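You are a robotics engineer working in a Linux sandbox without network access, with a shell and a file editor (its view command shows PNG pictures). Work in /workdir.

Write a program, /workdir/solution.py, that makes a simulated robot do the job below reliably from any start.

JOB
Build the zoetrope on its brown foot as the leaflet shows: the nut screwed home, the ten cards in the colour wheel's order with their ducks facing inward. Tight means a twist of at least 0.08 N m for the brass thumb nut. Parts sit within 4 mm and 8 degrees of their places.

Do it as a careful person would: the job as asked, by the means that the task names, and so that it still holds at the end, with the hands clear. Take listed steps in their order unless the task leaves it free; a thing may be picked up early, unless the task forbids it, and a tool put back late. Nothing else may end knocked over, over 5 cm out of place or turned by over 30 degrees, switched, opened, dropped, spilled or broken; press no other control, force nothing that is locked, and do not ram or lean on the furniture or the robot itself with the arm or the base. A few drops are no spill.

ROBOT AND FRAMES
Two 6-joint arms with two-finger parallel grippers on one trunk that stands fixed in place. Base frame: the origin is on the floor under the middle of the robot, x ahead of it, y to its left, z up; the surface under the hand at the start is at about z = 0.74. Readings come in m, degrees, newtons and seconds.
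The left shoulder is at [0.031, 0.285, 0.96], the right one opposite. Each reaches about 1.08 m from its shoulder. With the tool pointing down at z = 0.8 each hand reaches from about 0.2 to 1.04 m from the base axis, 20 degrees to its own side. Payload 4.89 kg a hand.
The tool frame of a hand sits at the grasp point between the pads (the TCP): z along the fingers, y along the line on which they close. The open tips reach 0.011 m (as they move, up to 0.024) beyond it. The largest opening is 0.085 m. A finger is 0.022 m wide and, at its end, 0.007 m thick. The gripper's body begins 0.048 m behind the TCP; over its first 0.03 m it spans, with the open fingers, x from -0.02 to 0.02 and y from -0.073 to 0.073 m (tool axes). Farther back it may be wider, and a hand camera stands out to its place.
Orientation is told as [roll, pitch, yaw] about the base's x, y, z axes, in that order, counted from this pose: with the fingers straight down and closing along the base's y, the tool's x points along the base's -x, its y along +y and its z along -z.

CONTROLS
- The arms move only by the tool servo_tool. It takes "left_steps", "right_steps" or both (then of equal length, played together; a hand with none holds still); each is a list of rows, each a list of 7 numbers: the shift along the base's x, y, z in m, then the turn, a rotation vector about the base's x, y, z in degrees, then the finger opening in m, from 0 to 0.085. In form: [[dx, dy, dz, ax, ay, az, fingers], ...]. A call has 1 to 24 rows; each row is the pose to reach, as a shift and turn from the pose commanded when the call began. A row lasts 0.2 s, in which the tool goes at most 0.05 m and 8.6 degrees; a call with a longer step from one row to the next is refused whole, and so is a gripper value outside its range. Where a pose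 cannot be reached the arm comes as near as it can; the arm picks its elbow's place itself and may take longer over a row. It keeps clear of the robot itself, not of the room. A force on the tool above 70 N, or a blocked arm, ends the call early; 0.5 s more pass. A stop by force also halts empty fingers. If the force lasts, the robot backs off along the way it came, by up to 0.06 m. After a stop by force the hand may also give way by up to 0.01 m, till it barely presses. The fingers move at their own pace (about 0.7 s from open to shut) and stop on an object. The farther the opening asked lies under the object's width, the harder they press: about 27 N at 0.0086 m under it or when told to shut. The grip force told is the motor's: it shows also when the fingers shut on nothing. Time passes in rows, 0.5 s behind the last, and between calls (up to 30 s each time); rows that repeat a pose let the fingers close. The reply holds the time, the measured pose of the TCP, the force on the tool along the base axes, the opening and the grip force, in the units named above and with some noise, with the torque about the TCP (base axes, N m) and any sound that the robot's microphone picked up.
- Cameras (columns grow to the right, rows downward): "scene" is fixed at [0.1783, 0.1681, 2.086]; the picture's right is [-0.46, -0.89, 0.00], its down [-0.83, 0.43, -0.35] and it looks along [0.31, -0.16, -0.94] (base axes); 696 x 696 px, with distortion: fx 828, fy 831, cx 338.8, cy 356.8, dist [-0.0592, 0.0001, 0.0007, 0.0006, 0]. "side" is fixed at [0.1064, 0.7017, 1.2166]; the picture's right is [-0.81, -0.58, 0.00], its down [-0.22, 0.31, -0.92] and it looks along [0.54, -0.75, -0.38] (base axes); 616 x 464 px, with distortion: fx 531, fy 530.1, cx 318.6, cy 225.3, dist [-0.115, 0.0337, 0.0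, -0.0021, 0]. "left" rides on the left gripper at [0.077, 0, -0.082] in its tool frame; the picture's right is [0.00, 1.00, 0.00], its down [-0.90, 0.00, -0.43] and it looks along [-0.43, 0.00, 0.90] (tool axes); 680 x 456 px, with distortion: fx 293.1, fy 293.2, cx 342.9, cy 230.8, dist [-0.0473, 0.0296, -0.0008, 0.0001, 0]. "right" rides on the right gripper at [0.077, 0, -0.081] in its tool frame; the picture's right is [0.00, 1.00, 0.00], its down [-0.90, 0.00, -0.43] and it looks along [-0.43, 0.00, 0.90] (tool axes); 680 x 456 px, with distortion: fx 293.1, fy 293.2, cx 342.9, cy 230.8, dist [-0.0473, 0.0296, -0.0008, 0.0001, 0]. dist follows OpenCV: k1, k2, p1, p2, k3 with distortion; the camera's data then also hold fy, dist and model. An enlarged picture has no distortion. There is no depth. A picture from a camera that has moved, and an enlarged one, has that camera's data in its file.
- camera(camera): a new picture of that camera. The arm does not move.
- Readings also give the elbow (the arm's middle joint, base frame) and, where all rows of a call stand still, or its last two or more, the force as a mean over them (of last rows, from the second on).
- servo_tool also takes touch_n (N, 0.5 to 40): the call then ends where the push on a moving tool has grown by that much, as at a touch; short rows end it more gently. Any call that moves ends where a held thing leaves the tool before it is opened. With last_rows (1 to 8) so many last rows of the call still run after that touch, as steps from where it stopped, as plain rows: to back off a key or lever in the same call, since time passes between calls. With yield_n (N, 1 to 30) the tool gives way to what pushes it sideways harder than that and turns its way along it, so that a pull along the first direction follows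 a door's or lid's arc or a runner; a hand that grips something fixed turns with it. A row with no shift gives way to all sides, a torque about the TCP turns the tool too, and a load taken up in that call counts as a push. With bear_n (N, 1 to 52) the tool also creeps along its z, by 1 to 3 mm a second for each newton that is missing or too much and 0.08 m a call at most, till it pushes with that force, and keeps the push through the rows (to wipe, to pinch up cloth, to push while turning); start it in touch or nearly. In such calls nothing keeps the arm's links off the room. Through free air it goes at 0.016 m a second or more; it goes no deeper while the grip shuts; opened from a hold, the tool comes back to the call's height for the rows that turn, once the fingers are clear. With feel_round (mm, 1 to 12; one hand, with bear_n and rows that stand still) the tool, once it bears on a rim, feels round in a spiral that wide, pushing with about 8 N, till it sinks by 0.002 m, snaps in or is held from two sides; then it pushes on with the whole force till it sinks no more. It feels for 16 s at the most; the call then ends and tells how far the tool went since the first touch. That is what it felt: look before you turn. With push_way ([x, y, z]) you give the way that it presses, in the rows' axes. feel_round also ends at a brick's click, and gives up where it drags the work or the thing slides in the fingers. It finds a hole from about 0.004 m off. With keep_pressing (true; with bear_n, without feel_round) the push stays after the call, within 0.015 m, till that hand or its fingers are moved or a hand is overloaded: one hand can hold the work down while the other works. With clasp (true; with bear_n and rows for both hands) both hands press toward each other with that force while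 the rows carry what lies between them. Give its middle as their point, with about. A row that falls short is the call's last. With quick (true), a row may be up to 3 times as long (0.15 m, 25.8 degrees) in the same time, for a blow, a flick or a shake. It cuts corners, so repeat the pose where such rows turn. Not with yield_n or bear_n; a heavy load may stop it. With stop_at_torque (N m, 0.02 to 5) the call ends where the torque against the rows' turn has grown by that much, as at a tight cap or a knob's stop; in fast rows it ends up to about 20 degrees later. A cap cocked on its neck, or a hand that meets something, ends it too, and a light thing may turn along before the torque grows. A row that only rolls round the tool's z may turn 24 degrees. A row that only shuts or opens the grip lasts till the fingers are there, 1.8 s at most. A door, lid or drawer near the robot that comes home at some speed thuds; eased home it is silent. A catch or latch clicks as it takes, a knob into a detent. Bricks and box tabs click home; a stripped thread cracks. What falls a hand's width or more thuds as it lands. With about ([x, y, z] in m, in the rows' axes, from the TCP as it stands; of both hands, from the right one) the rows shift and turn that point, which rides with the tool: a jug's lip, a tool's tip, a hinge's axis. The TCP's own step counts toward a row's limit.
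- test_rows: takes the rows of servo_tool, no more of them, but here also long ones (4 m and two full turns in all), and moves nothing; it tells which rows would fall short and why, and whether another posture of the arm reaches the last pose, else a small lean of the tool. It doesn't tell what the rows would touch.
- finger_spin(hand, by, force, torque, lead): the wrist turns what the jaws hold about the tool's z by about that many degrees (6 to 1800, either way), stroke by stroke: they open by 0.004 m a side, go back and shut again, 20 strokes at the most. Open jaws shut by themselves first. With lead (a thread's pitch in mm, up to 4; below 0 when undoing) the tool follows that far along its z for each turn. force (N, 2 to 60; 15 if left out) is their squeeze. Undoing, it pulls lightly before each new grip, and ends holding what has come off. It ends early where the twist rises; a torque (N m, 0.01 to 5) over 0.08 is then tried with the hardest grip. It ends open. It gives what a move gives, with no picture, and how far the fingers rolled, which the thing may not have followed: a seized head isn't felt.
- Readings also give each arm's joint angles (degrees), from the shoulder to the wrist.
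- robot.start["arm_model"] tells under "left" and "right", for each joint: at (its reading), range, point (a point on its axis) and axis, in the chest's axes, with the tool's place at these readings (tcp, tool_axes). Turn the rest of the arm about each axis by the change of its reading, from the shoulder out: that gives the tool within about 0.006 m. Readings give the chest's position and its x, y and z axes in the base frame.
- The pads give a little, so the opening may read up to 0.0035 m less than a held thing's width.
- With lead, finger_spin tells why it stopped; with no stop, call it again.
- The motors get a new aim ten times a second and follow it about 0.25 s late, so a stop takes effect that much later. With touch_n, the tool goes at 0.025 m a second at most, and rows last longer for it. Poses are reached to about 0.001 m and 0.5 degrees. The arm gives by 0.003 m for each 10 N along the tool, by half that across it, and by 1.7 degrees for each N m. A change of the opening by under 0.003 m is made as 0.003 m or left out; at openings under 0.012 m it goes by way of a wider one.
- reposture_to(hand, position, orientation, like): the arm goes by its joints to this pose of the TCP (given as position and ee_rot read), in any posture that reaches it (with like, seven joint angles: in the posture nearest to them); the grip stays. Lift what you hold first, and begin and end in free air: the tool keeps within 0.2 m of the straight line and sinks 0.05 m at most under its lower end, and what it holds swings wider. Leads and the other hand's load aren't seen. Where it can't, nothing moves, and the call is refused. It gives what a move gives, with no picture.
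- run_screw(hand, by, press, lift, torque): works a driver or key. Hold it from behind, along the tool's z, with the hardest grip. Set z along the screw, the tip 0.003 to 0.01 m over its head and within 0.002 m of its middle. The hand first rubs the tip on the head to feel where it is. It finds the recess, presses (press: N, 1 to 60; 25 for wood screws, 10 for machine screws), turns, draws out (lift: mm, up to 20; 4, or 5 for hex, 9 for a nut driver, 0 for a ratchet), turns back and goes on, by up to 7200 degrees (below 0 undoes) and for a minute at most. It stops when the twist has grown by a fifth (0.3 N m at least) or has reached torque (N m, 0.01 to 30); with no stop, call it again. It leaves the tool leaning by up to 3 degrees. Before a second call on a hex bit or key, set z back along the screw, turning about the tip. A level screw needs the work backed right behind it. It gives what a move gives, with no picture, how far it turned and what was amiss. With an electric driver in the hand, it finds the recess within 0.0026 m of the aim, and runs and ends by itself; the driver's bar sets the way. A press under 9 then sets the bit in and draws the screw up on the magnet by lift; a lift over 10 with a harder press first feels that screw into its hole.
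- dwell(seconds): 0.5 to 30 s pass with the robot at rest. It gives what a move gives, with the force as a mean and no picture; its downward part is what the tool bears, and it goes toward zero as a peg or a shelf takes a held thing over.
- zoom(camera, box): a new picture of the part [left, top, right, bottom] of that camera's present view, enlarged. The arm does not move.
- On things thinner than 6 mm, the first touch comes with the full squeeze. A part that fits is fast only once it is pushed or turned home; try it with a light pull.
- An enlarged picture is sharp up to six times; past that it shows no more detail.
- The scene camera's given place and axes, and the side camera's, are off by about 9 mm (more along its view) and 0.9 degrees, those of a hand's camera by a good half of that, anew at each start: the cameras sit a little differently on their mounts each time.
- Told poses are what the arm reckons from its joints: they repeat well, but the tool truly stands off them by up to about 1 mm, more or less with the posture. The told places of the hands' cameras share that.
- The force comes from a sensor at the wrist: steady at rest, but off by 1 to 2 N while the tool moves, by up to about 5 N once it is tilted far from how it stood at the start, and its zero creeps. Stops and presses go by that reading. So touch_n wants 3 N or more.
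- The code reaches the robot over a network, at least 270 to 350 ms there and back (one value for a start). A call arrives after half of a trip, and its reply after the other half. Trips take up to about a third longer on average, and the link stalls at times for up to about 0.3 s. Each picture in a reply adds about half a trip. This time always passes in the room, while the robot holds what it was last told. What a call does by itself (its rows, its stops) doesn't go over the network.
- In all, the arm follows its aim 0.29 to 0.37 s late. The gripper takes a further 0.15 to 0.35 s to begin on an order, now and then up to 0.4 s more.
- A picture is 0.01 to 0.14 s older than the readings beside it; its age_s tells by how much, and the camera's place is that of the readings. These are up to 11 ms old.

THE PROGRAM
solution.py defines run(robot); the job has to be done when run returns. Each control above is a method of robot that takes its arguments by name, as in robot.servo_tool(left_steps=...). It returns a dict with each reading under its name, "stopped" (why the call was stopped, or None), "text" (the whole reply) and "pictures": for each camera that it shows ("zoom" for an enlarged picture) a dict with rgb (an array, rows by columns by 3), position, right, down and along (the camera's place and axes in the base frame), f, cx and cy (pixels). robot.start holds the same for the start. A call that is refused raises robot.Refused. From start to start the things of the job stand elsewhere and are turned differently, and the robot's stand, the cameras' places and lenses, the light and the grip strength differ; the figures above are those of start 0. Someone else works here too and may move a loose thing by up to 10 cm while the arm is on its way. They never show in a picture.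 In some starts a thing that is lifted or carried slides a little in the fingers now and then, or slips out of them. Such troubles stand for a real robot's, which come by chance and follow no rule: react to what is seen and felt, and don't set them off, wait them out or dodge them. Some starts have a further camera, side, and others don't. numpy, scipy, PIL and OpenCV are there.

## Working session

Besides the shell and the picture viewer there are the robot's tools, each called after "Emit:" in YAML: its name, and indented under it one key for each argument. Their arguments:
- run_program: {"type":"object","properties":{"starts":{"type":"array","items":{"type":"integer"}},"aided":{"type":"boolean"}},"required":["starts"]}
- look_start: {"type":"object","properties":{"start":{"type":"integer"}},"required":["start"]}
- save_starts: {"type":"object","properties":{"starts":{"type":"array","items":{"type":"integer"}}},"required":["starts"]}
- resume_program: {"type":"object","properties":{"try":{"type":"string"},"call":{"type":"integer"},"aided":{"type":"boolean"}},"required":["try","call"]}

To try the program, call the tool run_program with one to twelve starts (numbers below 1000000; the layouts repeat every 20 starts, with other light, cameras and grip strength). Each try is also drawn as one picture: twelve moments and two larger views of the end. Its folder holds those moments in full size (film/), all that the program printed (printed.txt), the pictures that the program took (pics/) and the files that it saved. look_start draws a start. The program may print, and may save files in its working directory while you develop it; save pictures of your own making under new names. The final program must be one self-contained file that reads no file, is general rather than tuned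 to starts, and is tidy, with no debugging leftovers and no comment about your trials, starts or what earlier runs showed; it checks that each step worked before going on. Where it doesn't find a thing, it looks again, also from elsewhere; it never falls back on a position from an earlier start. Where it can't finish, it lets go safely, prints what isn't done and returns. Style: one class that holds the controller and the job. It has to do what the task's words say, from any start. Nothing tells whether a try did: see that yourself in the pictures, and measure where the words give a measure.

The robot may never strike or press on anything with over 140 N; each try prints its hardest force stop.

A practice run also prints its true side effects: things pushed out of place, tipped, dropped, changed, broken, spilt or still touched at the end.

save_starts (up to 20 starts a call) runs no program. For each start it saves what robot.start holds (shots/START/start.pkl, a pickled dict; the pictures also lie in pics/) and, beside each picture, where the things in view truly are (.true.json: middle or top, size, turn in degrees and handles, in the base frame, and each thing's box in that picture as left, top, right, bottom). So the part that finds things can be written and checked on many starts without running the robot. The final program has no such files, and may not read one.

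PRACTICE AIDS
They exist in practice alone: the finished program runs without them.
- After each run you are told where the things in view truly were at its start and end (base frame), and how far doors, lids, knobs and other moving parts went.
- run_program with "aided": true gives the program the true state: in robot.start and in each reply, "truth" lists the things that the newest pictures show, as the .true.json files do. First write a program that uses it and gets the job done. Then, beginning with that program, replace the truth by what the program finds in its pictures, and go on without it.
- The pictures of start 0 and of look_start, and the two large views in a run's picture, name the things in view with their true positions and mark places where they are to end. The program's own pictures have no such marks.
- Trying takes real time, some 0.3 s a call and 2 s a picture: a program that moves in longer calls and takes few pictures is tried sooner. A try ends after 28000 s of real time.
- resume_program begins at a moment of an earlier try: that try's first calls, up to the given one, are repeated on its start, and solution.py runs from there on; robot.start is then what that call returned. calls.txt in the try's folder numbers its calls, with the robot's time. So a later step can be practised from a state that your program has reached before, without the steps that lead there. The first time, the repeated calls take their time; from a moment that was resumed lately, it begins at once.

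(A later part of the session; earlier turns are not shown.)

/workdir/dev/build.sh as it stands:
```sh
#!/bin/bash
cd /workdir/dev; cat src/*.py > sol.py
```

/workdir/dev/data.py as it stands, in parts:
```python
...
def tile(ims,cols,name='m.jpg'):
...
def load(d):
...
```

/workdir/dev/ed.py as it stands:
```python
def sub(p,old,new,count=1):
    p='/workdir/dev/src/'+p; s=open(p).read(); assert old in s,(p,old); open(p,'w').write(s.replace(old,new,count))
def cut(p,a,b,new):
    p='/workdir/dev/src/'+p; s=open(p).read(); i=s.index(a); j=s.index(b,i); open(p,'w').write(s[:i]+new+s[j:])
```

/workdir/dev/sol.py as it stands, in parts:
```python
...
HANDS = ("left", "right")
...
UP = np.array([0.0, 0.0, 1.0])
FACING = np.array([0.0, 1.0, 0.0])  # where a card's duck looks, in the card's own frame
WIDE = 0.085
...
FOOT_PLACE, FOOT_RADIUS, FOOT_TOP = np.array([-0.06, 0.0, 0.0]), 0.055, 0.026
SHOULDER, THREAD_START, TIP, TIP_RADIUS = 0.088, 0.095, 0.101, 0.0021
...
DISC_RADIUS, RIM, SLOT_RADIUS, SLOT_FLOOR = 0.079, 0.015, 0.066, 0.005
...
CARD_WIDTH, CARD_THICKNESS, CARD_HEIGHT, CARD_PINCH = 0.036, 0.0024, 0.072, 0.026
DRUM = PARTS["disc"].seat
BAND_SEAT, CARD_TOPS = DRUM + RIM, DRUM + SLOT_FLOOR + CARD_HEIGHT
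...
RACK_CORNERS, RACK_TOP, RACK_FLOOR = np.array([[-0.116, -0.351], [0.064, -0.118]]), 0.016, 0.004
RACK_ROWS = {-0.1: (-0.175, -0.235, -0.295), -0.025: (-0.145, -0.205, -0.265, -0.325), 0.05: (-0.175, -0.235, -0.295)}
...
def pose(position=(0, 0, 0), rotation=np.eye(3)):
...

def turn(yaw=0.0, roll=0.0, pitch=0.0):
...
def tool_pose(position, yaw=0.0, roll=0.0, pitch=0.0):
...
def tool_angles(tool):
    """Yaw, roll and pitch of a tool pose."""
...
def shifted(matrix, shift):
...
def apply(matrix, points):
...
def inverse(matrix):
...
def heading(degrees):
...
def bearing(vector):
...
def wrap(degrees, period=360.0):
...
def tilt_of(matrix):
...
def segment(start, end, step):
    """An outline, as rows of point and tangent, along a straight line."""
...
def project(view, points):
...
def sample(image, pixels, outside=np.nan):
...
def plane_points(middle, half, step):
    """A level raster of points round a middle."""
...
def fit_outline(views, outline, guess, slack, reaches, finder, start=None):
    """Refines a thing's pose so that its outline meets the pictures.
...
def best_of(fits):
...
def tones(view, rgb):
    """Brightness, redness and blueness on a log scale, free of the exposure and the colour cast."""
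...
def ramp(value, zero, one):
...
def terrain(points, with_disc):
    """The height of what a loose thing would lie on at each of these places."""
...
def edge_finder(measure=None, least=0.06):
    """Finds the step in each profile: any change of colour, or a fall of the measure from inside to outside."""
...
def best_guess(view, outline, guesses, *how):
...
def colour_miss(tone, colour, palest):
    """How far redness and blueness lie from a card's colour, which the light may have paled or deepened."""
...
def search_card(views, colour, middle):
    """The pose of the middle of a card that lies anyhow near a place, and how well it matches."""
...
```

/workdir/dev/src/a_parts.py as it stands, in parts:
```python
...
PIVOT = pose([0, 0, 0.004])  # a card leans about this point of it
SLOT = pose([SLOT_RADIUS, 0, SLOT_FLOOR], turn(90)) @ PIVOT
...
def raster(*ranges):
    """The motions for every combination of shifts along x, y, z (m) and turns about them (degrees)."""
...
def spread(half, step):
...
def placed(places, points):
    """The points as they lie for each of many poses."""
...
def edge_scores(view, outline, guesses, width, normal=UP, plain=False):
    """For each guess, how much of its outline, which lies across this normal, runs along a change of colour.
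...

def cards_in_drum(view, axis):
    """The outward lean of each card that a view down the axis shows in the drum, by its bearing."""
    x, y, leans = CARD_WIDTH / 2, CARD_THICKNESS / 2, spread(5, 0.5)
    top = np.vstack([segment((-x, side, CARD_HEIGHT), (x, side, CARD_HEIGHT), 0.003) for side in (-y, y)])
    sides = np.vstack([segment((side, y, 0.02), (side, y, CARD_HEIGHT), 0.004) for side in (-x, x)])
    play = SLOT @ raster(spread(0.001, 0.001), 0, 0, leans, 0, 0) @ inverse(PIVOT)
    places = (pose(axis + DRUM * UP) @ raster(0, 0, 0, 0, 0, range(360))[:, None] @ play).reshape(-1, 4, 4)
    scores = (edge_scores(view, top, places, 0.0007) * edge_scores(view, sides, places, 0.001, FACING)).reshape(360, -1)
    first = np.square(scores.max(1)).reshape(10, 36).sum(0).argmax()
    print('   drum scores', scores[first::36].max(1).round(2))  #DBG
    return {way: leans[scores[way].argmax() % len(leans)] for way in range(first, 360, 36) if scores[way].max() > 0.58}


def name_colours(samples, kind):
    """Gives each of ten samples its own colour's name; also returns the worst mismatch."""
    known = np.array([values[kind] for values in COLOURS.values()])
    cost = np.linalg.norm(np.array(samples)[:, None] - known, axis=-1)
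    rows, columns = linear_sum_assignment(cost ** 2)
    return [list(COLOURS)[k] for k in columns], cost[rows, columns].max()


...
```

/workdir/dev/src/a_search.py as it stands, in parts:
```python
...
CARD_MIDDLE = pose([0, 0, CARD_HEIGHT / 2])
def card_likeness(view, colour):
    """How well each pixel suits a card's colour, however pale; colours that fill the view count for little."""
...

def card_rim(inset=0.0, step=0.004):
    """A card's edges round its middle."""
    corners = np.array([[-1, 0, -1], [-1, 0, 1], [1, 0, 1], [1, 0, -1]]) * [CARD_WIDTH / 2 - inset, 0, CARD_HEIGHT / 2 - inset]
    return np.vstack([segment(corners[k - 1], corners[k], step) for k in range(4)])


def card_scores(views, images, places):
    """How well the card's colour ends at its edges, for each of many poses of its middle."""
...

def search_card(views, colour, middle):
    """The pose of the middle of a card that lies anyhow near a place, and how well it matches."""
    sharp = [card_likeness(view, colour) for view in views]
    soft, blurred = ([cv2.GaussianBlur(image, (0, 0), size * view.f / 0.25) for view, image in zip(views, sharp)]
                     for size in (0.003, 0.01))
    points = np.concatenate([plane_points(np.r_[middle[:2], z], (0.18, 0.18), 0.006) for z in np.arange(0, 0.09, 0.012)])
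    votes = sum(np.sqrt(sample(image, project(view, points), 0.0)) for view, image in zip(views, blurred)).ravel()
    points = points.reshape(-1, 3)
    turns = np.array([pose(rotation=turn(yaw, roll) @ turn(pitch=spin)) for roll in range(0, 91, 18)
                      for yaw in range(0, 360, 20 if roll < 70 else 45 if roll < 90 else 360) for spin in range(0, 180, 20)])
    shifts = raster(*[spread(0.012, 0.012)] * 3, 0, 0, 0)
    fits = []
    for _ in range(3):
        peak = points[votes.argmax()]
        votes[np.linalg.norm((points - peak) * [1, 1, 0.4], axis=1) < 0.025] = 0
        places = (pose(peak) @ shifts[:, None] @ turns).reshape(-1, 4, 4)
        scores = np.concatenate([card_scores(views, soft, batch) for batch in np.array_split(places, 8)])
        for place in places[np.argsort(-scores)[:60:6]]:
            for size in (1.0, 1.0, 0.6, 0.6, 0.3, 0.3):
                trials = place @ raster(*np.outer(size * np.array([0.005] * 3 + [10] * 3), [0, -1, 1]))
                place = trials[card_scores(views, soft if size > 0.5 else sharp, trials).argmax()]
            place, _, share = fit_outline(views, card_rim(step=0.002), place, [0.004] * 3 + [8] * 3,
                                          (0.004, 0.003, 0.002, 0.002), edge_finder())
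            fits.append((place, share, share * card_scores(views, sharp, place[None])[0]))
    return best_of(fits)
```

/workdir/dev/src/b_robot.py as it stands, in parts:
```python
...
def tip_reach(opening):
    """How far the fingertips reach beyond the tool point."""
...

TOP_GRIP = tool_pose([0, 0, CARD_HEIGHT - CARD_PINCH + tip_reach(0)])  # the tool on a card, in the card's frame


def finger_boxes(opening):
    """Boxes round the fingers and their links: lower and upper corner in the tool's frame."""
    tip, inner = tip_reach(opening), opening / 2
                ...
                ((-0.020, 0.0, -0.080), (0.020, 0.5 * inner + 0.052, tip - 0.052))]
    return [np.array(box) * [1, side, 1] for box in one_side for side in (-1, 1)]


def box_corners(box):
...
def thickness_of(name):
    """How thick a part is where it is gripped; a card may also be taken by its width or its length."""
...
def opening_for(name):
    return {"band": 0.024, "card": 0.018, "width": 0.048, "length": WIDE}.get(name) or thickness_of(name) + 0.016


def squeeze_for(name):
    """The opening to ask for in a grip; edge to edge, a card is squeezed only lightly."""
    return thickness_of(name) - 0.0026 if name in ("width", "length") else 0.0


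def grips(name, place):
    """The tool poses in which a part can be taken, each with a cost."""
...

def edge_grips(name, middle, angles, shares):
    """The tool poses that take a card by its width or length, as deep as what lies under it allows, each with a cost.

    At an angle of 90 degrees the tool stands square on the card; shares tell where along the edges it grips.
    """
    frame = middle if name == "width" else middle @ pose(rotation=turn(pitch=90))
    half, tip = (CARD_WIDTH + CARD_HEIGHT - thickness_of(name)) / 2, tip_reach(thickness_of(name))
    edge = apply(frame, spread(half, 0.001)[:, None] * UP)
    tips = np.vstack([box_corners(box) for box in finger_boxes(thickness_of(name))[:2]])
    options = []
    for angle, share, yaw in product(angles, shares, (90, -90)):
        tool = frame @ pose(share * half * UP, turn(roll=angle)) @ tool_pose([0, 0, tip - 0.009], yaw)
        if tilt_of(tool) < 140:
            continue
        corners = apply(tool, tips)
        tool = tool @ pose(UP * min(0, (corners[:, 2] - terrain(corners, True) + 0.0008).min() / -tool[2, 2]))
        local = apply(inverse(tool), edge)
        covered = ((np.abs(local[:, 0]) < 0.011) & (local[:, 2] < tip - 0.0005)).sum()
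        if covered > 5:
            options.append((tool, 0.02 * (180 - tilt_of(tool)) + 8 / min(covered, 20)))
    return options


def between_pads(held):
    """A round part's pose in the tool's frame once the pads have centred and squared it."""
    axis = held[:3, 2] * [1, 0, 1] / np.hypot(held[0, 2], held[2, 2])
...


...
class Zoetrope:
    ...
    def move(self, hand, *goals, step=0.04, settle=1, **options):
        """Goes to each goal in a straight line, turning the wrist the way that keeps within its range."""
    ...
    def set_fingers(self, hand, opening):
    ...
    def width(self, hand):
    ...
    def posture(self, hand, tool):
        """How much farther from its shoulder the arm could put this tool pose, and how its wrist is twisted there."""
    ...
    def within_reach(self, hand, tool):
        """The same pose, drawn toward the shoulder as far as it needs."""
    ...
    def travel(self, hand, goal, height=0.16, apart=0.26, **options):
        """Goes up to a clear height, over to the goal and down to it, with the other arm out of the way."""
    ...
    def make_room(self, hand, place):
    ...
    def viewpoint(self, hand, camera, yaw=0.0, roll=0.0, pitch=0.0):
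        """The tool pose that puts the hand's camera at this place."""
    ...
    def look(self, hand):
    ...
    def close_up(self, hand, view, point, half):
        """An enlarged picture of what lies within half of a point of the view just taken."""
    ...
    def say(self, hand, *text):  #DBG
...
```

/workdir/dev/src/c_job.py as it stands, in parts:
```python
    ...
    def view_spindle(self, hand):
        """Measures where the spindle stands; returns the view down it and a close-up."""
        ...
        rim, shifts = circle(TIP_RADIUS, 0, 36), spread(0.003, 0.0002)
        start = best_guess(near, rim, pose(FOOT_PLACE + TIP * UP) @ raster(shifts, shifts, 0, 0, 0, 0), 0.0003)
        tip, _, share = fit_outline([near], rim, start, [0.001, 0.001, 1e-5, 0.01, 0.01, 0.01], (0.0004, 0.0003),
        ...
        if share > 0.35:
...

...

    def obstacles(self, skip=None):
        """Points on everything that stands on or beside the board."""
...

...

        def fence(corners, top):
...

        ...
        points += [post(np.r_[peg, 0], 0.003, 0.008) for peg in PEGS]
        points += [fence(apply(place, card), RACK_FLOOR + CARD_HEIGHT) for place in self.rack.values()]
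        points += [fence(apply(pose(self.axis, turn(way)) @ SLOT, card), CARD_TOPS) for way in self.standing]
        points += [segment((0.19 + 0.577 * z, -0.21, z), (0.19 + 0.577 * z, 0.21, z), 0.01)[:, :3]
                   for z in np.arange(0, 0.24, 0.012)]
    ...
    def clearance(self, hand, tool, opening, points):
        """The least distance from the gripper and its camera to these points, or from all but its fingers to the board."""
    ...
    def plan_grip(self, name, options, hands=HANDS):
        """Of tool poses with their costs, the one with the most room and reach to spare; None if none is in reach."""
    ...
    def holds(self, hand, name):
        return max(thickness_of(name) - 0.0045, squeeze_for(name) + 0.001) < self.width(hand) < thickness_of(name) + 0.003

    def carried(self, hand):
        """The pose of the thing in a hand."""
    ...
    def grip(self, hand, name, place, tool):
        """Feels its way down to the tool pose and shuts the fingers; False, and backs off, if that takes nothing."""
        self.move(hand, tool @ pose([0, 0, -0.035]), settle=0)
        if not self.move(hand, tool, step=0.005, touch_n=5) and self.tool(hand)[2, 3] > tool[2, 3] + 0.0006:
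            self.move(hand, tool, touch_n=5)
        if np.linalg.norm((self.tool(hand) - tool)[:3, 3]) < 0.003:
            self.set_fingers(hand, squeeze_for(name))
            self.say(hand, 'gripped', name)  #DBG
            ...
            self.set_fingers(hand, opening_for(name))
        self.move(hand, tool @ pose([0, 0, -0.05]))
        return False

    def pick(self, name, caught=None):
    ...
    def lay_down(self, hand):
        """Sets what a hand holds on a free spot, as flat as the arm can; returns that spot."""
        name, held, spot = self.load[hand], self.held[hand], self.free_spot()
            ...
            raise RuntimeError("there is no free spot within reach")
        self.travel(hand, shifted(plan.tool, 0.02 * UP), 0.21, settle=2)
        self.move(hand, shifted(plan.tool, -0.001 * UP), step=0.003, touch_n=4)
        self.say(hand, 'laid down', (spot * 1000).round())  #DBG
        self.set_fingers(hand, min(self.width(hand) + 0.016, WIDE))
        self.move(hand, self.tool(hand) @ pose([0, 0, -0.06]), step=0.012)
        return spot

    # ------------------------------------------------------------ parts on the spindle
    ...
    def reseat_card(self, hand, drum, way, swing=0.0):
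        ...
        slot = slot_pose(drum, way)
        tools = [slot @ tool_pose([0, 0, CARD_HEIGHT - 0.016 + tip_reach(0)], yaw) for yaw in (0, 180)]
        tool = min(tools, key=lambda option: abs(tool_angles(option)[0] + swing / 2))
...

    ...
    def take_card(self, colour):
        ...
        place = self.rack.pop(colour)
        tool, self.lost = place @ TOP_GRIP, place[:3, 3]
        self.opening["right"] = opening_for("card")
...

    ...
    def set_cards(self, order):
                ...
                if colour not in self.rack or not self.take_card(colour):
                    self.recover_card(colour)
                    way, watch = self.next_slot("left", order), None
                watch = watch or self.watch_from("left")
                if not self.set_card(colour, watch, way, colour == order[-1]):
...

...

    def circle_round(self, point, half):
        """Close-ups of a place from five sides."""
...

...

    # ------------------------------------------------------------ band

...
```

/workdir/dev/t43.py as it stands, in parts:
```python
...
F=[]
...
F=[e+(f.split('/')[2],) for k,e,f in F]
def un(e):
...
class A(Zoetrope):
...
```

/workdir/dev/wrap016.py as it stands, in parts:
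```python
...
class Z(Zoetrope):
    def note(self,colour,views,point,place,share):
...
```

```bash
cd /workdir/dev; python - <<'E'
from ed import *
sub('b_robot.py','return [np.array(box) * [1, side, 1] for box in one_side for side in (-1, 1)]','return [np.sort(np.array(box) * [1, side, 1], 0) for box in one_side for side in (-1, 1)]')
cut('a_parts.py','def cards_in_drum','def name_colours','''def cards_in_drum(view, axis):
    """The outward lean of each card that a view down the axis shows in the drum, by its bearing.

    A card tells by its edges, and by hiding the outer half of the rim.
    """
    x, y, leans = CARD_WIDTH / 2, CARD_THICKNESS / 2, spread(7, 0.5)
    top = np.vstack([segment((-x, side, CARD_HEIGHT), (x, side, CARD_HEIGHT), 0.003) for side in (-y, y)])
    sides = np.vstack([segment((side, y, 0.02), (side, y, CARD_HEIGHT), 0.004) for side in (-x, x)])
    drums = pose(axis + DRUM * UP) @ raster(0, 0, 0, 0, 0, range(360))
    places = (drums[:, None] @ SLOT @ raster(spread(0.001, 0.001), 0, 0, leans, 0, 0) @ inverse(PIVOT)).reshape(-1, 4, 4)
    scores = (edge_scores(view, top, places, 0.0007) * edge_scores(view, sides, places, 0.001, FACING)).reshape(360, -1)
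    first = np.square(scores.max(1)).reshape(10, 36).sum(0).argmax()
    rims = (placed(drums, segment((x, -0.015, RIM), (x, 0.015, RIM), 0.001)[:, :3]) for x in (0.0595, 0.072))
    inner, outer = (np.log(sample(view.rgb, project(view, rim), 0.0) + 30) for rim in rims)
    signs = scores.max(1) + 2 * np.minimum(np.linalg.norm(inner - outer, axis=-1).mean(1), 0.2)
    print('   drum scores', signs[first::36].round(2))  #DBG
    return {way: leans[scores[way].argmax() % len(leans)] for way in range(first, 360, 36) if signs[way] > 0.78}


''')
E
./build.sh; cat > t44.py <<'E'
from t43 import *
import time
R={}
for i,e in enumerate(F):
    t0=time.time(); P,s,sc=search_card(un(e),e[0],e[1]); t=e[3]; R[i]=P
    err=np.linalg.norm(P[:3,3]-t['p'])*1000; tl=np.degrees(np.arccos(abs(P[2,2]))); tt=min(t['tilt'],180-t['tilt'])
    if err>3.5 or abs(tl-tt)>6: print(i,e[0],'err %.1f tilt %.0f/%d share %.2f score %.2f'%(err,tl,tt,s,sc))
print(time.time()-t0); pickle.dump(R,open('RF.pkl','wb'))
def rect(v,P,s=.0005):
    X,Z=np.meshgrid(spread(.024,s),-spread(.042,s)); side=np.sign(apply(inverse(P),v.pose[:3,3])[1])
    return sample(v.rgb,project(v,apply(P,np.stack([X,0*X+0*side,Z],-1))),0.)
tile([rect(v,R[i]) for i in (1,3,5,7,13,15,21,23,25,29,33,37) for v in un(F[i])],15)
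E
python t44.py
```

```text
4 orange err 97.5 tilt 0/66 share 0.61 score 0.14
8 blue err 437.0 tilt 75/86 share 0.39 score 0.05
10 blue err 446.2 tilt 63/82 share 0.27 score 0.03
15 orange err 3.3 tilt 78/71 share 0.41 score 0.17
16 white err 5.5 tilt 2/2 share 0.62 score 0.13
17 white err 107.1 tilt 69/2 share 0.30 score 0.03
24 brown err 25.8 tilt 53/90 share 0.28 score 0.06
27 brown err 7.4 tilt 90/90 share 0.55 score 0.15
2.954773187637329
```

View /workdir/dev/m.jpg

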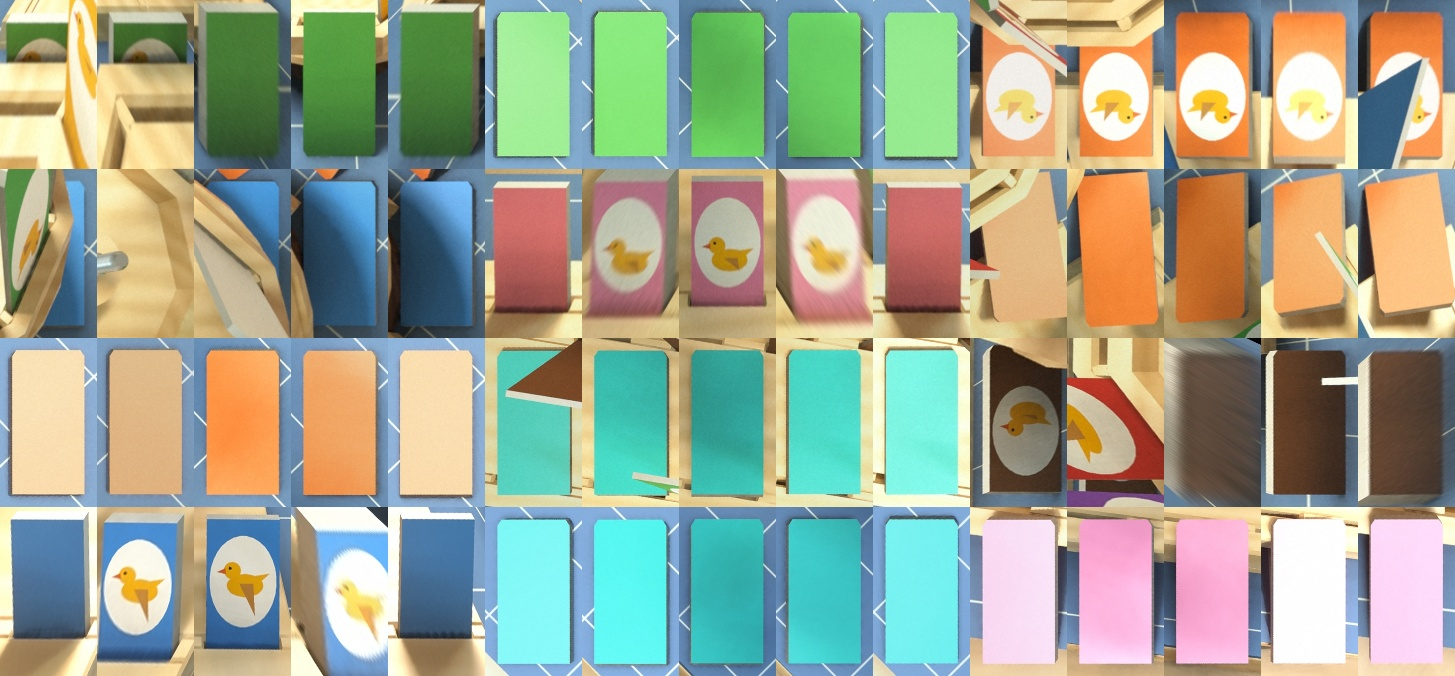

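```bash
cd /workdir/dev; python - <<'E'
from ed import *
s=open('src/a_search.py').read()
s=s[:s.index('def search_card')]+'''def rough_cards(views, images, middle):
    """Rough poses for a card, round the places where all views show its colour."""
    soft, blurred = (soften(views, images, size) for size in (0.003, 0.01))
    points = np.concatenate([plane_points(np.r_[middle[:2], z], (0.18, 0.18), 0.006) for z in np.arange(0, 0.09, 0.012)])
    votes = sum(np.sqrt(sample(image, project(view, points), 0.0)) for view, image in zip(views, blurred)).ravel()
    points = points.reshape(-1, 3)
    turns = np.array([pose(rotation=turn(yaw, roll) @ turn(pitch=spin)) for roll in range(0, 91, 18)
                      for yaw in range(0, 360, 20 if roll < 70 else 45 if roll < 90 else 360) for spin in range(0, 180, 20)])
    shifts = raster(*[spread(0.012, 0.012)] * 3, 0, 0, 0)
    for _ in range(4):
        peak = points[votes.argmax()]
        votes[np.linalg.norm((points - peak) * [1, 1, 0.4], axis=1) < 0.025] = 0
        places = (pose(peak) @ shifts[:, None] @ turns).reshape(-1, 4, 4)
        scores = np.concatenate([card_scores(views, soft, batch) for batch in np.array_split(places, 8)])
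        for place in places[np.argsort(-scores)[:60:6]]:
            for size in (1.0, 1.0, 0.6, 0.6, 0.3, 0.3):
                trials = place @ raster(*np.outer(size * np.array([0.005] * 3 + [10] * 3), [0, -1, 1]))
                place = trials[card_scores(views, soft if size > 0.5 else images, trials).argmax()]
            yield place


def cut_corners(view, middle):
    """How much is missing from the corners at a card's lower end, less that at its upper end."""
    inward, missing = np.arange(-0.002, 0.0061, 0.00025), 0.0
    across, along = np.meshgrid(CARD_WIDTH / 2 - inward, CARD_HEIGHT / 2 - inward, indexing="ij")
    for side, end in product((-1, 1), (-1, 1)):
        points = apply(middle, np.stack([side * across, 0 * across, end * along], -1))
        level = np.log(sample(view.rgb, project(view, points), 0.0) + 30)
        inside = np.exp(-np.square((level - level[20:, 20:].mean((0, 1))) / 0.15).sum(-1))
        square = np.outer(inside[:, -6:].mean(1), inside[-6:].mean(0))
        clean = inside[18:, 18:].min() * (1 - inside[:3].mean()) * (1 - inside[:, :3].mean())
        missing -= end * clean * np.clip((square - inside)[:20, :20].sum() / 32, -0.5, 1.5)
    return missing


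def right_way_round(views, images, middle):
    """A card's pose, turned so that the duck is in front and its head up."""
    def seen(xs, zs):
        points = apply(middle, [[x, 0, z] for x in xs for z in zs])
        return np.array([sample(image, project(view, points)[None], 0.0).mean() for view, image in zip(views, images)])

    sights = np.array([apply(inverse(middle), view.pose[:3, 3]) for view in views])
    facing, xs = sights[:, 1] / np.linalg.norm(sights, axis=1), spread(0.006, 0.002)
    lower, upper = (seen(xs, end * np.arange(0.019, 0.027, 0.002)) for end in (-1, 1))
    plain = np.minimum(np.minimum(lower, upper), seen(xs, spread(0.002, 0.001)))
    front = np.sign(facing @ (seen(2 * xs, (-0.033, -0.031, 0.031, 0.033)) - 2 * plain)) or 1.0
    oval = np.maximum(front * facing, 0) @ (lower - upper)
    corners = np.square(facing) @ [cut_corners(view, middle) for view in views]
    up = np.sign(4 * oval + corners + 0.5 * middle[2, 2]) or 1.0
    print('   way round: front %.2f oval %.2f corners %.2f' % (facing @ (seen(2 * xs, (-0.033, -0.031, 0.031, 0.033)) - 2 * plain), oval, corners))  #DBG
    return middle @ np.diag([front * up, front, up, 1.0])


def search_card(views, colour, middle, likely, taken):
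    """The pose of the middle of a card that lies anyhow near a place, and the share of its edges that is seen.

    likely holds poses to try as well, taken those of the other cards.
    """
    images, fits = [card_likeness(view, colour) for view in views], []
    for place in (*likely, *rough_cards(views, images, middle)):
        for _ in range(2):
            place, _, share = fit_outline(views, card_rim(step=0.002), place, [0.004] * 3 + [8] * 3,
                                          (0.004, 0.003, 0.002), edge_finder())
        share *= all(np.linalg.norm((place - other)[:3, 3]) > 0.009 for other in taken)
        fits.append((place, share, share ** 2 * card_scores(views, images, place[None])[0]))
    place, share, _ = best_of(fits)
    return right_way_round(views, images, place), share
'''
s=s.replace('def card_rim(','''def soften(views, images, size):
    return [cv2.GaussianBlur(image, (0, 0), size * view.f / 0.25) for view, image in zip(views, images)]


def card_rim(''',1)
open('src/a_search.py','w').write(s)
E
./build.sh; cat > t44.py <<'E'
from t43 import *
import time,io,contextlib
from multiprocessing import Pool
SL=[pose([x,y,RACK_FLOOR],turn(90))@CARD_MIDDLE for x,ys in RACK_ROWS.items() for y in ys]
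def one(i):
    e=F[i]; t0=time.time(); o=io.StringIO()
    taken=[p@CARD_MIDDLE for p in e[4].values()]+[pose(e[6]+DRUM*UP,turn(w))@SLOT@inverse(PIVOT)@CARD_MIDDLE for w in e[5]]
    with contextlib.redirect_stdout(o): P,s=search_card(un(e),e[0],e[1],SL,taken)
    return P,s,o.getvalue().strip()[10:],time.time()-t0
if __name__=='__main__':
    idx=[int(a) for a in sys.argv[1:]] or range(len(F)); R=dict(zip(idx,Pool(2).map(one,idx)))
    for i,(P,s,txt,dt) in R.items():
        e=F[i]; t=e[3]; err=np.linalg.norm(P[:3,3]-t['p'])*1000; tl=tilt_of(P); yaw=wrap(bearing(P[:3,0])-t['yaw'])
        print(i,e[0],'err %.1f tilt %.0f/%d yaw %.0f share %.2f'%(err,tl,t['tilt'],yaw,s),txt)
    print(dt); pickle.dump(R,open('RF.pkl','wb'))
E
OMP_NUM_THREADS=1 python t44.py
```

```text
0 green err 2.4 tilt 10/10 yaw -177 share 0.52  front -1.44 oval -0.04 corners 0.08
1 green err 1.8 tilt 10/10 yaw -180 share 0.61  front 0.49 oval -0.20 corners 0.69
2 green err 1.5 tilt 90/90 yaw -180 share 0.94  front -3.52 oval 0.00 corners 6.84
3 green err 1.7 tilt 90/90 yaw -180 share 0.96  front -0.98 oval 0.00 corners 8.45
4 orange err 2.1 tilt 66/66 yaw 180 share 0.58  front 2.36 oval -2.22 corners 0.60
5 orange err 2.2 tilt 66/66 yaw 180 share 0.63  front 2.24 oval 1.81 corners 0.48
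6 blue err 1.9 tilt 90/90 yaw -180 share 0.57  front -1.05 oval 0.00 corners -2.76
7 blue err 1.7 tilt 90/90 yaw -180 share 0.59  front -0.07 oval 0.00 corners -2.86
8 blue err 437.6 tilt 81/94 yaw -124 share 0.39  front 0.77 oval 1.47 corners -0.40
9 blue err 1.5 tilt 94/94 yaw -180 share 0.54  front 2.06 oval -2.10 corners -3.16
10 blue err 446.0 tilt 65/98 yaw 39 share 0.33  front 0.70 oval 1.47 corners 0.08
11 blue err 1.8 tilt 98/98 yaw -180 share 0.67  front -0.59 oval 0.00 corners -6.34
12 pink err 1.2 tilt 3/3 yaw 180 share 0.57  front 0.55 oval 0.29 corners 0.07
13 pink err 0.4 tilt 4/3 yaw -180 share 0.54  front 0.55 oval 0.70 corners -0.04
14 orange err 1.7 tilt 109/109 yaw -180 share 0.75  front -2.12 oval 0.00 corners -2.79
15 orange err 3.2 tilt 78/109 yaw 6 share 0.40  front -0.20 oval 0.00 corners -2.37
16 white err 5.8 tilt 178/2 yaw 1 share 0.59  front -0.24 oval -0.23 corners -0.04
17 white err 6.1 tilt 178/2 yaw 0 share 0.60  front -0.28 oval 0.16 corners 0.01
18 orange err 3.0 tilt 4/5 yaw 180 share 0.42  front -1.06 oval -0.03 corners 0.14
19 orange err 2.1 tilt 5/5 yaw -177 share 0.52  front 0.86 oval -0.04 corners 0.51
20 orange err 1.6 tilt 90/90 yaw 180 share 0.96  front -1.69 oval 0.00 corners -7.67
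21 orange err 1.6 tilt 90/90 yaw 180 share 0.96  front -0.35 oval 0.00 corners -8.82
22 teal err 0.9 tilt 90/90 yaw 180 share 0.81  front -2.42 oval 0.00 corners 3.57
23 teal err 1.4 tilt 90/90 yaw 180 share 0.78  front -0.37 oval 0.00 corners -5.11
24 brown err 22.6 tilt 33/90 yaw 91 share 0.39  front 0.94 oval -0.16 corners 0.06
25 brown err 1.2 tilt 90/90 yaw -2 share 0.62  front -0.95 oval -0.30 corners -0.45
26 brown err 1.1 tilt 90/90 yaw -180 share 0.81  front -3.06 oval 0.00 corners -6.39
27 brown err 7.4 tilt 90/90 yaw -11 share 0.55  front -0.53 oval 0.00 corners -0.79
28 blue err 0.8 tilt 1/2 yaw -180 share 0.53  front -1.45 oval 0.59 corners -0.04
29 blue err 1.1 tilt 2/2 yaw -180 share 0.53  front 1.49 oval 0.81 corners 0.13
30 teal err 1.4 tilt 172/8 yaw 0 share 0.58  front -1.26 oval -0.23 corners 0.24
31 teal err 1.4 tilt 8/8 yaw -180 share 0.65  front -0.52 oval -0.28 corners 1.08
32 teal err 1.6 tilt 90/90 yaw 180 share 0.93  front -3.42 oval 0.00 corners -6.30
33 teal err 1.6 tilt 90/90 yaw 180 share 0.95  front -0.87 oval 0.00 corners -8.17
34 teal err 1.4 tilt 90/90 yaw 180 share 0.94  front -3.43 oval 0.00 corners 5.89
35 teal err 1.6 tilt 90/90 yaw 180 share 0.92  front -0.77 oval 0.00 corners 6.40
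36 pink err 1.3 tilt 107/107 yaw 180 share 0.91  front -1.72 oval 0.00 corners -6.28
37 pink err 1.4 tilt 107/107 yaw -180 share 0.94  front -0.56 oval 0.00 corners -7.99
5.151852607727051
```

```bash
cd /workdir/dev; python - <<'E'
from ed import *
cut('a_search.py','def right_way_round','def search_card','''def right_way_round(views, colour, middle):
    """A card's pose, turned so that the duck is in front and its head up; and whether the views leave no doubt."""
    def tone(xs, zs):
        pixels = project(view, apply(middle, [[x, 0, z] for x in xs for z in zs]))
        return np.array(tones(view, np.median(sample(view.rgb, pixels[None], 0.0), (0, 1))))

    def unlike(one, other):
        return ramp(np.linalg.norm((one - other) * [0.4, 1, 1]), 0.15, 0.35)

    front, up, xs = 0.0, 2.5 * middle[2, 2], spread(0.006, 0.002)
    for view in views:
        sight = apply(inverse(middle), view.pose[:3, 3])
        facing = sight[1] / np.linalg.norm(sight)
        ends = [tone((-0.015, 0.015), end * np.array([0.02, 0.022, 0.024])) for end in (-1, 1)]
        if max(colour_miss(end[1:], colour, 0.3) for end in ends) < 0.35 and abs(facing) > 0.2:
            lower, upper = (unlike(tone(xs, end * np.array([0.02, 0.022, 0.024])), ends[end > 0]) for end in (-1, 1))
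            duck = unlike(tone(xs, spread(0.002, 0.001)), np.mean(ends, 0))
            front += facing * (2 * max(duck, lower, upper) - 1)
            up += 3 * abs(facing) * (upper - lower)
        up += facing ** 2 * cut_corners(view, middle)
    print('   way round: front %.2f up %.2f' % (front, up))  #DBG
    sure, (front, up) = abs(front) > 0.5 and abs(up) > 1.5, np.copysign(1, [front, up])
    return middle @ np.diag([front * up, front, up, 1]), sure


''')
sub('a_search.py','''    place, share, _ = best_of(fits)
    return right_way_round(views, images, place), share
''','''    return best_of(fits)[:2]
''')
E
./build.sh; sed -i 's/P,s=search_card(un(e),e\[0\],e\[1\],SL,taken)/P,s=search_card(un(e),e[0],e[1],SL,taken); P,sure=right_way_round(un(e),e[0],P)/; s/yaw=wrap(bearing(P\[:3,0\])-t\[.yaw.\])/yaw=wrap(bearing(P[:3,0])-t["yaw"]+180)/; s/share %.2f.%(err,tl,t\[.tilt.\],yaw,s),txt)/sh %.2f'"'"'%(err,tl,t["tilt"],yaw,s),txt,end=" | " if i%2==0 else "\\n")/' t44.py; OMP_NUM_THREADS=1 python t44.py
```

```text
0 green err 2.4 tilt 10/10 yaw 3 sh 0.52  front -0.75 up 2.34 | 1 green err 1.8 tilt 10/10 yaw 0 sh 0.61  front 1.42 up 3.15
2 green err 1.5 tilt 90/90 yaw 0 sh 0.94  front -4.13 up 6.84 | 3 green err 1.7 tilt 90/90 yaw 0 sh 0.96  front -4.13 up 8.45
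4 orange err 2.1 tilt 66/66 yaw -0 sh 0.58  front 3.85 up -8.38 | 5 orange err 2.2 tilt 66/66 yaw -0 sh 0.63  front 3.65 up 9.77
6 blue err 1.9 tilt 90/90 yaw 0 sh 0.57  front -0.08 up -3.75 | 7 blue err 1.7 tilt 90/90 yaw 0 sh 0.59  front -0.34 up -3.60
8 blue err 437.6 tilt 99/94 yaw 56 sh 0.39  front -0.17 up -2.45 | 9 blue err 1.5 tilt 94/94 yaw 0 sh 0.54  front 1.63 up -7.89
10 blue err 446.0 tilt 115/98 yaw 39 sh 0.33  front 0.78 up -0.76 | 11 blue err 1.8 tilt 98/98 yaw -180 sh 0.67  front 0.05 up -10.91
12 pink err 1.2 tilt 3/3 yaw -0 sh 0.57  front 1.77 up 4.49 | 13 pink err 0.4 tilt 4/3 yaw 0 sh 0.54  front 1.63 up 4.16
14 orange err 1.7 tilt 109/109 yaw 0 sh 0.75  front -3.46 up -1.99 | 15 orange err 3.2 tilt 78/109 yaw -174 sh 0.40  front -3.94 up -2.90
16 white err 5.8 tilt 2/2 yaw 1 sh 0.59  front -2.08 up 2.46 | 17 white err 6.1 tilt 2/2 yaw 0 sh 0.60  front -1.87 up -2.49
18 orange err 3.0 tilt 4/5 yaw -0 sh 0.42  front -1.06 up 3.65 | 19 orange err 2.1 tilt 5/5 yaw 3 sh 0.52  front 0.66 up 4.37
20 orange err 1.6 tilt 90/90 yaw -0 sh 0.96  front -4.12 up -7.68 | 21 orange err 1.6 tilt 90/90 yaw -0 sh 0.96  front -4.09 up -8.82
22 teal err 0.9 tilt 90/90 yaw -0 sh 0.81  front -2.54 up 1.36 | 23 teal err 1.4 tilt 90/90 yaw -0 sh 0.78  front -2.42 up -2.70
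24 brown err 22.6 tilt 33/90 yaw -89 sh 0.39  front 1.31 up -3.56 | 25 brown err 1.2 tilt 90/90 yaw -2 sh 0.62  front -1.62 up 1.06
26 brown err 1.1 tilt 90/90 yaw 0 sh 0.81  front -4.11 up -6.40 | 27 brown err 7.4 tilt 90/90 yaw -11 sh 0.55  front -3.49 up 0.16
28 blue err 0.8 tilt 1/2 yaw 0 sh 0.53  front -1.68 up 5.03 | 29 blue err 1.1 tilt 2/2 yaw 0 sh 0.53  front 1.88 up 5.54
30 teal err 1.4 tilt 8/8 yaw 0 sh 0.58  front -0.99 up 2.72 | 31 teal err 1.4 tilt 8/8 yaw 0 sh 0.65  front -0.99 up 3.56
32 teal err 1.6 tilt 90/90 yaw -0 sh 0.93  front -4.13 up -6.31 | 33 teal err 1.6 tilt 90/90 yaw -0 sh 0.95  front -4.12 up -8.17
34 teal err 1.4 tilt 90/90 yaw -0 sh 0.94  front -4.07 up 5.89 | 35 teal err 1.6 tilt 90/90 yaw -0 sh 0.92  front -3.04 up 4.78
36 pink err 1.3 tilt 107/107 yaw -0 sh 0.91  front -3.69 up -5.56 | 37 pink err 1.4 tilt 107/107 yaw 0 sh 0.94  front -3.93 up -7.25
6.4125142097473145
```

```bash
cd /workdir/dev; python - <<'E'
from ed import *
# gripper shape
sub('b_robot.py','''TOP_GRIP = tool_pose([0, 0, CARD_HEIGHT - CARD_PINCH + tip_reach(0)])  # the tool on a card, in the card's frame
''','''def top_grip(depth=CARD_PINCH, yaw=0.0):
    """The tool pose, in a card's frame, that pinches its upper end so deep."""
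    return tool_pose([0, 0, CARD_HEIGHT - depth + tip_reach(0)], yaw)
''')
sub('b_robot.py','"width": 0.048, "length": WIDE}','"width": 0.046, "length": 0.08}')
sub('b_robot.py','thickness_of(name) - 0.0026 if','thickness_of(name) - 0.0035 if')
cut('b_robot.py','def edge_grips','def between_pads','''def edge_grips(name, middle, angles, shares):
    """The tool poses that take a card by its width or length, each with a cost.

    At an angle of 90 degrees the tool stands square on the card; shares tell where along the edges it grips.
    The fingertips go past the card, or else down onto what it lies on.
    """
    frame = middle if name == "width" else middle @ pose(rotation=turn(pitch=90))
    half, tip = (CARD_WIDTH + CARD_HEIGHT - thickness_of(name)) / 2, tip_reach(opening_for(name))
    edge = apply(frame, spread(half, 0.001)[:, None] * UP)
    tips = np.vstack([box_corners(box) for box in finger_boxes(opening_for(name))[:2]])
    options = []
    for angle, share, yaw in product(angles, shares, (90, -90)):
        tool = frame @ pose(share * half * UP, turn(roll=angle)) @ tool_pose([0, 0, tip - 0.008], yaw)
        if tilt_of(tool) < 140:
            continue
        corners = apply(tool, tips)
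        gap = min(0, (corners[:, 2] - terrain(corners, True)).min() / -tool[2, 2])
        local = apply(inverse(tool @ pose(gap * UP)), edge)
        covered = np.clip(tip + 0.001 - local[np.abs(local[:, 0]) < 0.011, 2], 0, 0.004).sum()
        if covered > 0.02:
            options.append((tool @ pose(min(0, gap + 0.003) * UP), 0.02 * (180 - tilt_of(tool)) + 0.04 / covered))
    return options


''')
sub('c_job.py','''        self.move(hand, tool @ pose([0, 0, -0.035]), settle=0)
        if not self.move(hand, tool, step=0.005, touch_n=5) and self.tool(hand)[2, 3] > tool[2, 3] + 0.0006:
            self.move(hand, tool, touch_n=5)
        if np.linalg.norm((self.tool(hand) - tool)[:3, 3]) < 0.003:
''','''        if not self.move(hand, tool, step=0.005, touch_n=5) and self.tool(hand)[2, 3] > tool[2, 3] + 0.0006:
            self.move(hand, tool, touch_n=5)
        if np.linalg.norm((self.tool(hand) - tool)[:3, 3]) < (0.006 if squeeze_for(name) else 0.003):
''')
sub('c_job.py','''        self.move(hand, tool @ pose([0, 0, -0.05]))
        return False
''','''        self.move(hand, tool @ pose([0, 0, -0.06]))
        return False
''')
sub('c_job.py','''        self.travel(hand, shifted(plan.tool, 0.02 * UP), 0.21, settle=2)
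        self.move(hand, shifted(plan.tool, -0.001 * UP), step=0.003, touch_n=4)
        self.say(hand, 'laid down', (spot * 1000).round())  #DBG
        self.set_fingers(hand, min(self.width(hand) + 0.016, WIDE))
        self.move(hand, self.tool(hand) @ pose([0, 0, -0.06]), step=0.012)
        return spot
''','''        if not self.travel(hand, shifted(plan.tool, 0.02 * UP), 0.21, settle=2):
            self.move(hand, shifted(plan.tool, -0.001 * UP), step=0.003, touch_n=4)
        self.say(hand, 'laid down', (spot * 1000).round())  #DBG
        self.set_fingers(hand, min(self.width(hand) + 0.016, WIDE))
        self.move(hand, self.tool(hand) @ pose([0, 0, -0.06]), step=0.012)
''')
sub('c_job.py','as flat as the arm can; returns that spot.','as flat as the arm can.')
sub('c_job.py','tools = [slot @ tool_pose([0, 0, CARD_HEIGHT - 0.016 + tip_reach(0)], yaw) for yaw in (0, 180)]','tools = [slot @ top_grip(0.016, yaw) for yaw in (0, 180)]')
sub('c_job.py','tool, self.lost = place @ TOP_GRIP, place[:3, 3]','tool, self.lost = place @ top_grip(), place[:3, 3]')
sub('c_job.py','start = best_guess(near, rim, pose(FOOT_PLACE + TIP * UP) @','start = best_guess(near, rim, pose(self.axis + TIP * UP) @')
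sub('c_job.py','''        points += [fence(apply(place, card), RACK_FLOOR + CARD_HEIGHT) for place in self.rack.values()]
        points += [fence(apply(pose(self.axis, turn(way)) @ SLOT, card), CARD_TOPS) for way in self.standing]
''','''        points += [fence(apply(middle, card), middle[2, 3] + CARD_HEIGHT / 2) for middle in self.other_cards()]
''')
sub('c_job.py','''    def obstacles(self, skip=None):''','''    def other_cards(self):
        """The poses of the middles of the cards that stand in the rack and in the drum."""
        drum = [pose(self.axis + DRUM * UP, turn(way)) @ SLOT @ inverse(PIVOT) for way in self.standing]
        return [place @ CARD_MIDDLE for place in (*self.rack.values(), *drum)]

    def obstacles(self, skip=None):''')
cut('c_job.py','    def circle_round','    # ------------------------------------------------------------ band','''    def circle_round(self, point, half, phase):
        """Close-ups of a place from five sides."""
        hand, views = "left" if point[1] > 0.1 else "right", []
        self.opening[hand] = WIDE
        middle = np.clip(-self.posture(hand, tool_pose(point))[1], -15, 15) + phase
        yaws = middle + np.array([-130, -65, 0, 65, 130])
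        for yaw in yaws if tool_angles(self.tool(hand))[0] < middle else yaws[::-1]:
            camera = np.minimum(point * [1, 1, 0] - 0.17 * heading(yaw) + 0.25 * UP, [0.2, 1, 1])
            self.travel(hand, self.within_reach(hand, self.viewpoint(hand, camera, yaw)), settle=2)
            views.append(self.close_up(hand, self.look(hand), point, half))
        return views

    def find_card(self, colour, near):
        """The pose of the middle of a card that has fallen near a place, and whether its way round is sure."""
        slots = [pose([x, y, RACK_FLOOR], turn(90)) @ CARD_MIDDLE for x, ys in RACK_ROWS.items() for y in ys]
        for wide, phase in ((0.14, 12), (0.18, -20), (0.24, 0)):
            middle, views = pose(near * [1, 1, 0]), []
            for half, turned, enough in ((wide, phase, 0.8), (0.07, -phase, 0.42)):
                views += self.circle_round(middle[:3, 3], half, turned)
                middle, share = search_card(views[-5:], colour, middle[:3, 3], [middle, *slots], self.other_cards())
                self.note(colour, views[-5:], near, middle, share)  #DBG
                if share > enough:
                    return right_way_round(views, colour, middle)
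        raise RuntimeError(f"the {colour} card fell and was not found")

    def plan_rescue(self, middle, sure, failed):
        """The best grip on a fallen card: one fit for the drum, one fit for handing over, or any."""
        def plan(name, hands, options, ready):
            options = [(tool, cost + 3 * (not ready) + 2 * sum(np.abs(tool - old).max() < 0.3 for old in failed))
                       for tool, cost in options if tilt_of(tool) > 133 and (sure or not ready)]
            return self.plan_grip(name, options, hands), ready

        tops = [(middle @ inverse(CARD_MIDDLE) @ top_grip(depth), 0.01 / depth) for depth in (0.026, 0.02, 0.015, 0.011)]
        plans = [plan("card", ["right"], tops, True),
                 plan("width", ["left"], edge_grips("width", middle, (90, 270), (-0.5, -0.25)), True)]
        plans += [plan(name, HANDS, edge_grips(name, middle, range(0, 360, 15), spread(1, 0.25)), False)
                  for name in ("width", "length")]
        return min(plans, key=lambda entry: entry[0].cost if entry[0] else np.inf)

    def lift_clear(self, hand):
        """Lifts a card that has just been gripped, and draws it out from under the drum's edge."""
        tool, card = self.tool(hand), apply(self.carried(hand) @ CARD_MIDDLE, card_rim()[:, :3])
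        points = self.obstacles()
        points = points[np.linalg.norm(points - tool[:3, 3], axis=1) < 0.14]

        def trouble(shift):
            there = card + shift - self.axis
            under = (np.linalg.norm(there[:, :2], axis=1) < DISC_RADIUS + 0.003) & (there[:, 2] < DRUM + 0.008)
            gaps = [min(np.linalg.norm((card + share * shift)[:, None] - points, axis=-1).min(initial=1),
                        self.clearance(hand, shifted(tool, share * shift), self.width(hand), points))
                    for share in (0.25, 0.5, 0.75, 1)]
            return np.hypot(*shift[:2]) + 0.2 * under.any() + 5 * np.maximum(0, 0.008 - np.array(gaps)).sum()

        shift = min((length * heading(way) + height * UP for length in np.arange(0, 0.07, 0.012)
                     for way in range(0, 360, 20 if length else 360) for height in (0.022, 0.008)), key=trouble)
        self.say(hand, 'lift', (shift * 1000).round(), trouble(shift))  #DBG
        self.move(hand, shifted(tool, shift), step=0.005, touch_n=5)

    def hand_over(self):
        """Passes the card that the left hand holds by its width to the right hand; True if that then holds it."""
        held = self.held["left"]
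        card = pose([-0.07, 0.15, 0.13], turn(-25, 45) @ turn(0 if held[2, 1] < 0 else 180))
        self.make_room("right", pose(self.axis))
        if self.travel("left", card @ inverse(held), 0.2, settle=2, apart=0) or not self.holds("left", "width"):
            return False
        card = self.carried("left")
        self.opening["right"] = 0.026
        self.travel("right", card @ top_grip(-0.03), 0.24, apart=0)
        if not self.grip("right", "card", card, card @ top_grip()):
            return False
        self.held["right"] = inverse(top_grip())
        self.set_fingers("left", 0.056)
        self.move("left", self.tool("left") @ pose([0, 0, -0.07]), step=0.02)
        return self.holds("right", "card")

    def recover_card(self, colour):
        """Gets a fallen card back into the right hand, by way of a free spot and the left hand if need be."""
        failed = []
        for _ in range(10):
            middle, sure = self.find_card(colour, self.lost)
            plan, ready = self.plan_rescue(middle, sure, failed)
            if plan is None:
                break
            hand, self.lost = plan.hand, middle[:3, 3]
            self.opening[hand] = opening_for(plan.name)
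            self.travel(hand, plan.tool @ pose([0, 0, -0.07]), 0.17, settle=2)
            self.look(hand)
            if self.grip(hand, plan.name, middle @ inverse(CARD_MIDDLE), plan.tool):
                self.lift_clear(hand)
            if not self.holds(hand, plan.name):
                failed.append(plan.tool)
                continue
            if ready and (hand == "right" or self.hand_over()):
                return
            if self.holds(hand, plan.name):
                self.lay_down(hand)
            self.lost = apply(self.tool(hand), [0, 0, 0.05])
        raise RuntimeError(f"the {colour} card fell and could not be taken up again")

''')
sub('c_job.py','''                    self.recover_card(colour)
                    way, watch''','''                    self.recover_card(colour)
                    self.view_spindle("left")
                    way, watch''')
sub('c_job.py','''        return max(thickness_of(name) - 0.0045, squeeze_for(name) + 0.001) < self.width(hand) < thickness_of(name) + 0.003''','''        least = max(thickness_of(name) - 0.0045, squeeze_for(name) + 0.0012)
        return least < self.width(hand) < thickness_of(name) + 0.003''')
E
grep -n TOP_GRIP src/*; ./build.sh; cat > t45.py <<'E'
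from t43 import *
import time,io,contextlib
R=pickle.load(open('RF.pkl','rb'))
for i in (1,3,5,7,9,11,13,14,16,19,23,25,29,31,37):
    e=F[i]; z=A(e); P=R[i][0]; t=time.time()
    with contextlib.redirect_stdout(io.StringIO()): p,ready=z.plan_rescue(P,True,[])
    z.held={p.hand:inverse(p.tool)@P@inverse(CARD_MIDDLE)}; z.tool=lambda h:p.tool; z.width=lambda h:thickness_of(p.name); out=[]; z.say=lambda h,*a:out.append(a); z.move=lambda *a,**k:0; t1=time.time(); z.lift_clear(p.hand)
    print(i,(P[:3,3]*1e3).round(),e[3]['tilt'],p.name,p.hand,ready,(p.tool[:3,3]*1e3).round(),tool_angles(p.tool).round(),'cost %.1f room %.1f'%(p.cost,p.room*1e3),out[0][1],'%.2f %.1fs %.1fs'%(out[0][2],t1-t,time.time()-t1))
E
python t45.py
```

```text
1 [-58. -83.  36.] 10 card right True [-59. -74.  85.] [  0. -10.  -0.] cost 6.2 room 1.3 [-18. -15.  22.] 0.03 1.1s 2.9s
3 [-116.  175.    3.] 90 width left True [-123.  182.   19.] [-46.  -0.   0.] cost 0.1 room 29.0 [ 0.  0. 22.] 0.00 0.4s 0.5s
5 [ -59. -115.   17.] 66 width right False [ -59. -100.   24.] [90.  0. -6.] cost 6.4 room 2.2 [ 0.  0. 22.] 0.10 0.9s 2.8s
7 [-14. -59.   3.] 90 length right False [-17. -56.  10.] [-41.   0.   1.] cost 13.2 room 0.0 [36.  0. 22.] 0.20 0.3s 3.7s
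9 [-16. -62.   5.] 94 length right False [-20. -59.  13.] [-39.  -4.   1.] cost 13.3 room 0.0 [36.  0. 22.] 0.20 0.2s 3.5s
11 [-15. -75.   7.] 98 width left True [-20. -81.  23.] [53.  1.  8.] cost 10.7 room 0.0 [ 30. -52.  22.] 0.17 0.3s 2.7s
13 [-103. -235.   40.] 3 card right True [-105. -235.   74.] [90. -4.  0.] cost -0.1 room 25.8 [ 0.  0. 22.] 0.00 0.4s 0.7s
14 [ -90. -115.   17.] 109 width right False [ -84. -120.   40.] [-63. -10.  -4.] cost 9.4 room 1.5 [-36.   0.  22.] 0.07 0.9s 2.2s
16 [ -25. -325.   46.] 2 card right True [ -24. -325.   80.] [91.  2.  0.] cost -0.3 room 34.1 [ 0.  0. 22.] 0.00 0.1s 0.5s
19 [-59. -81.  34.] 5 card right True [-59. -77.  80.] [ 3. -5.  0.] cost 3.0 room 3.6 [ -6. -10.  22.] 0.04 0.8s 2.4s
23 [ -67. -237.   18.] 90 width right False [ -67. -237.   36.] [-9.  0.  0.] cost 2.9 room 13.8 [-11.   4.  22.] 0.01 0.3s 0.9s
25 [ -7. -87.  18.] 90 length right False [ -7. -87.  10.] [90.  0. -0.] cost 12.9 room 0.0 [ 0.  0. 22.] 0.16 0.6s 2.4s
29 [ -25. -145.   40.] 2 card right True [ -24. -145.   74.] [90.  2.  0.] cost 0.2 room 27.2 [ 0.  0. 22.] 0.00 0.3s 1.5s
31 [-58. -82.  36.] 8 card right True [-58. -75.  85.] [ 1. -8. -0.] cost 3.3 room 3.5 [ -6. -10.  22.] 0.02 0.7s 2.1s
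37 [-137. -212.   11.] 107 width right False [-147. -211.   23.] [-7.  2. -2.] cost 2.9 room 14.5 [ 0.  0. 22.] 0.00 0.3s 0.4s
```

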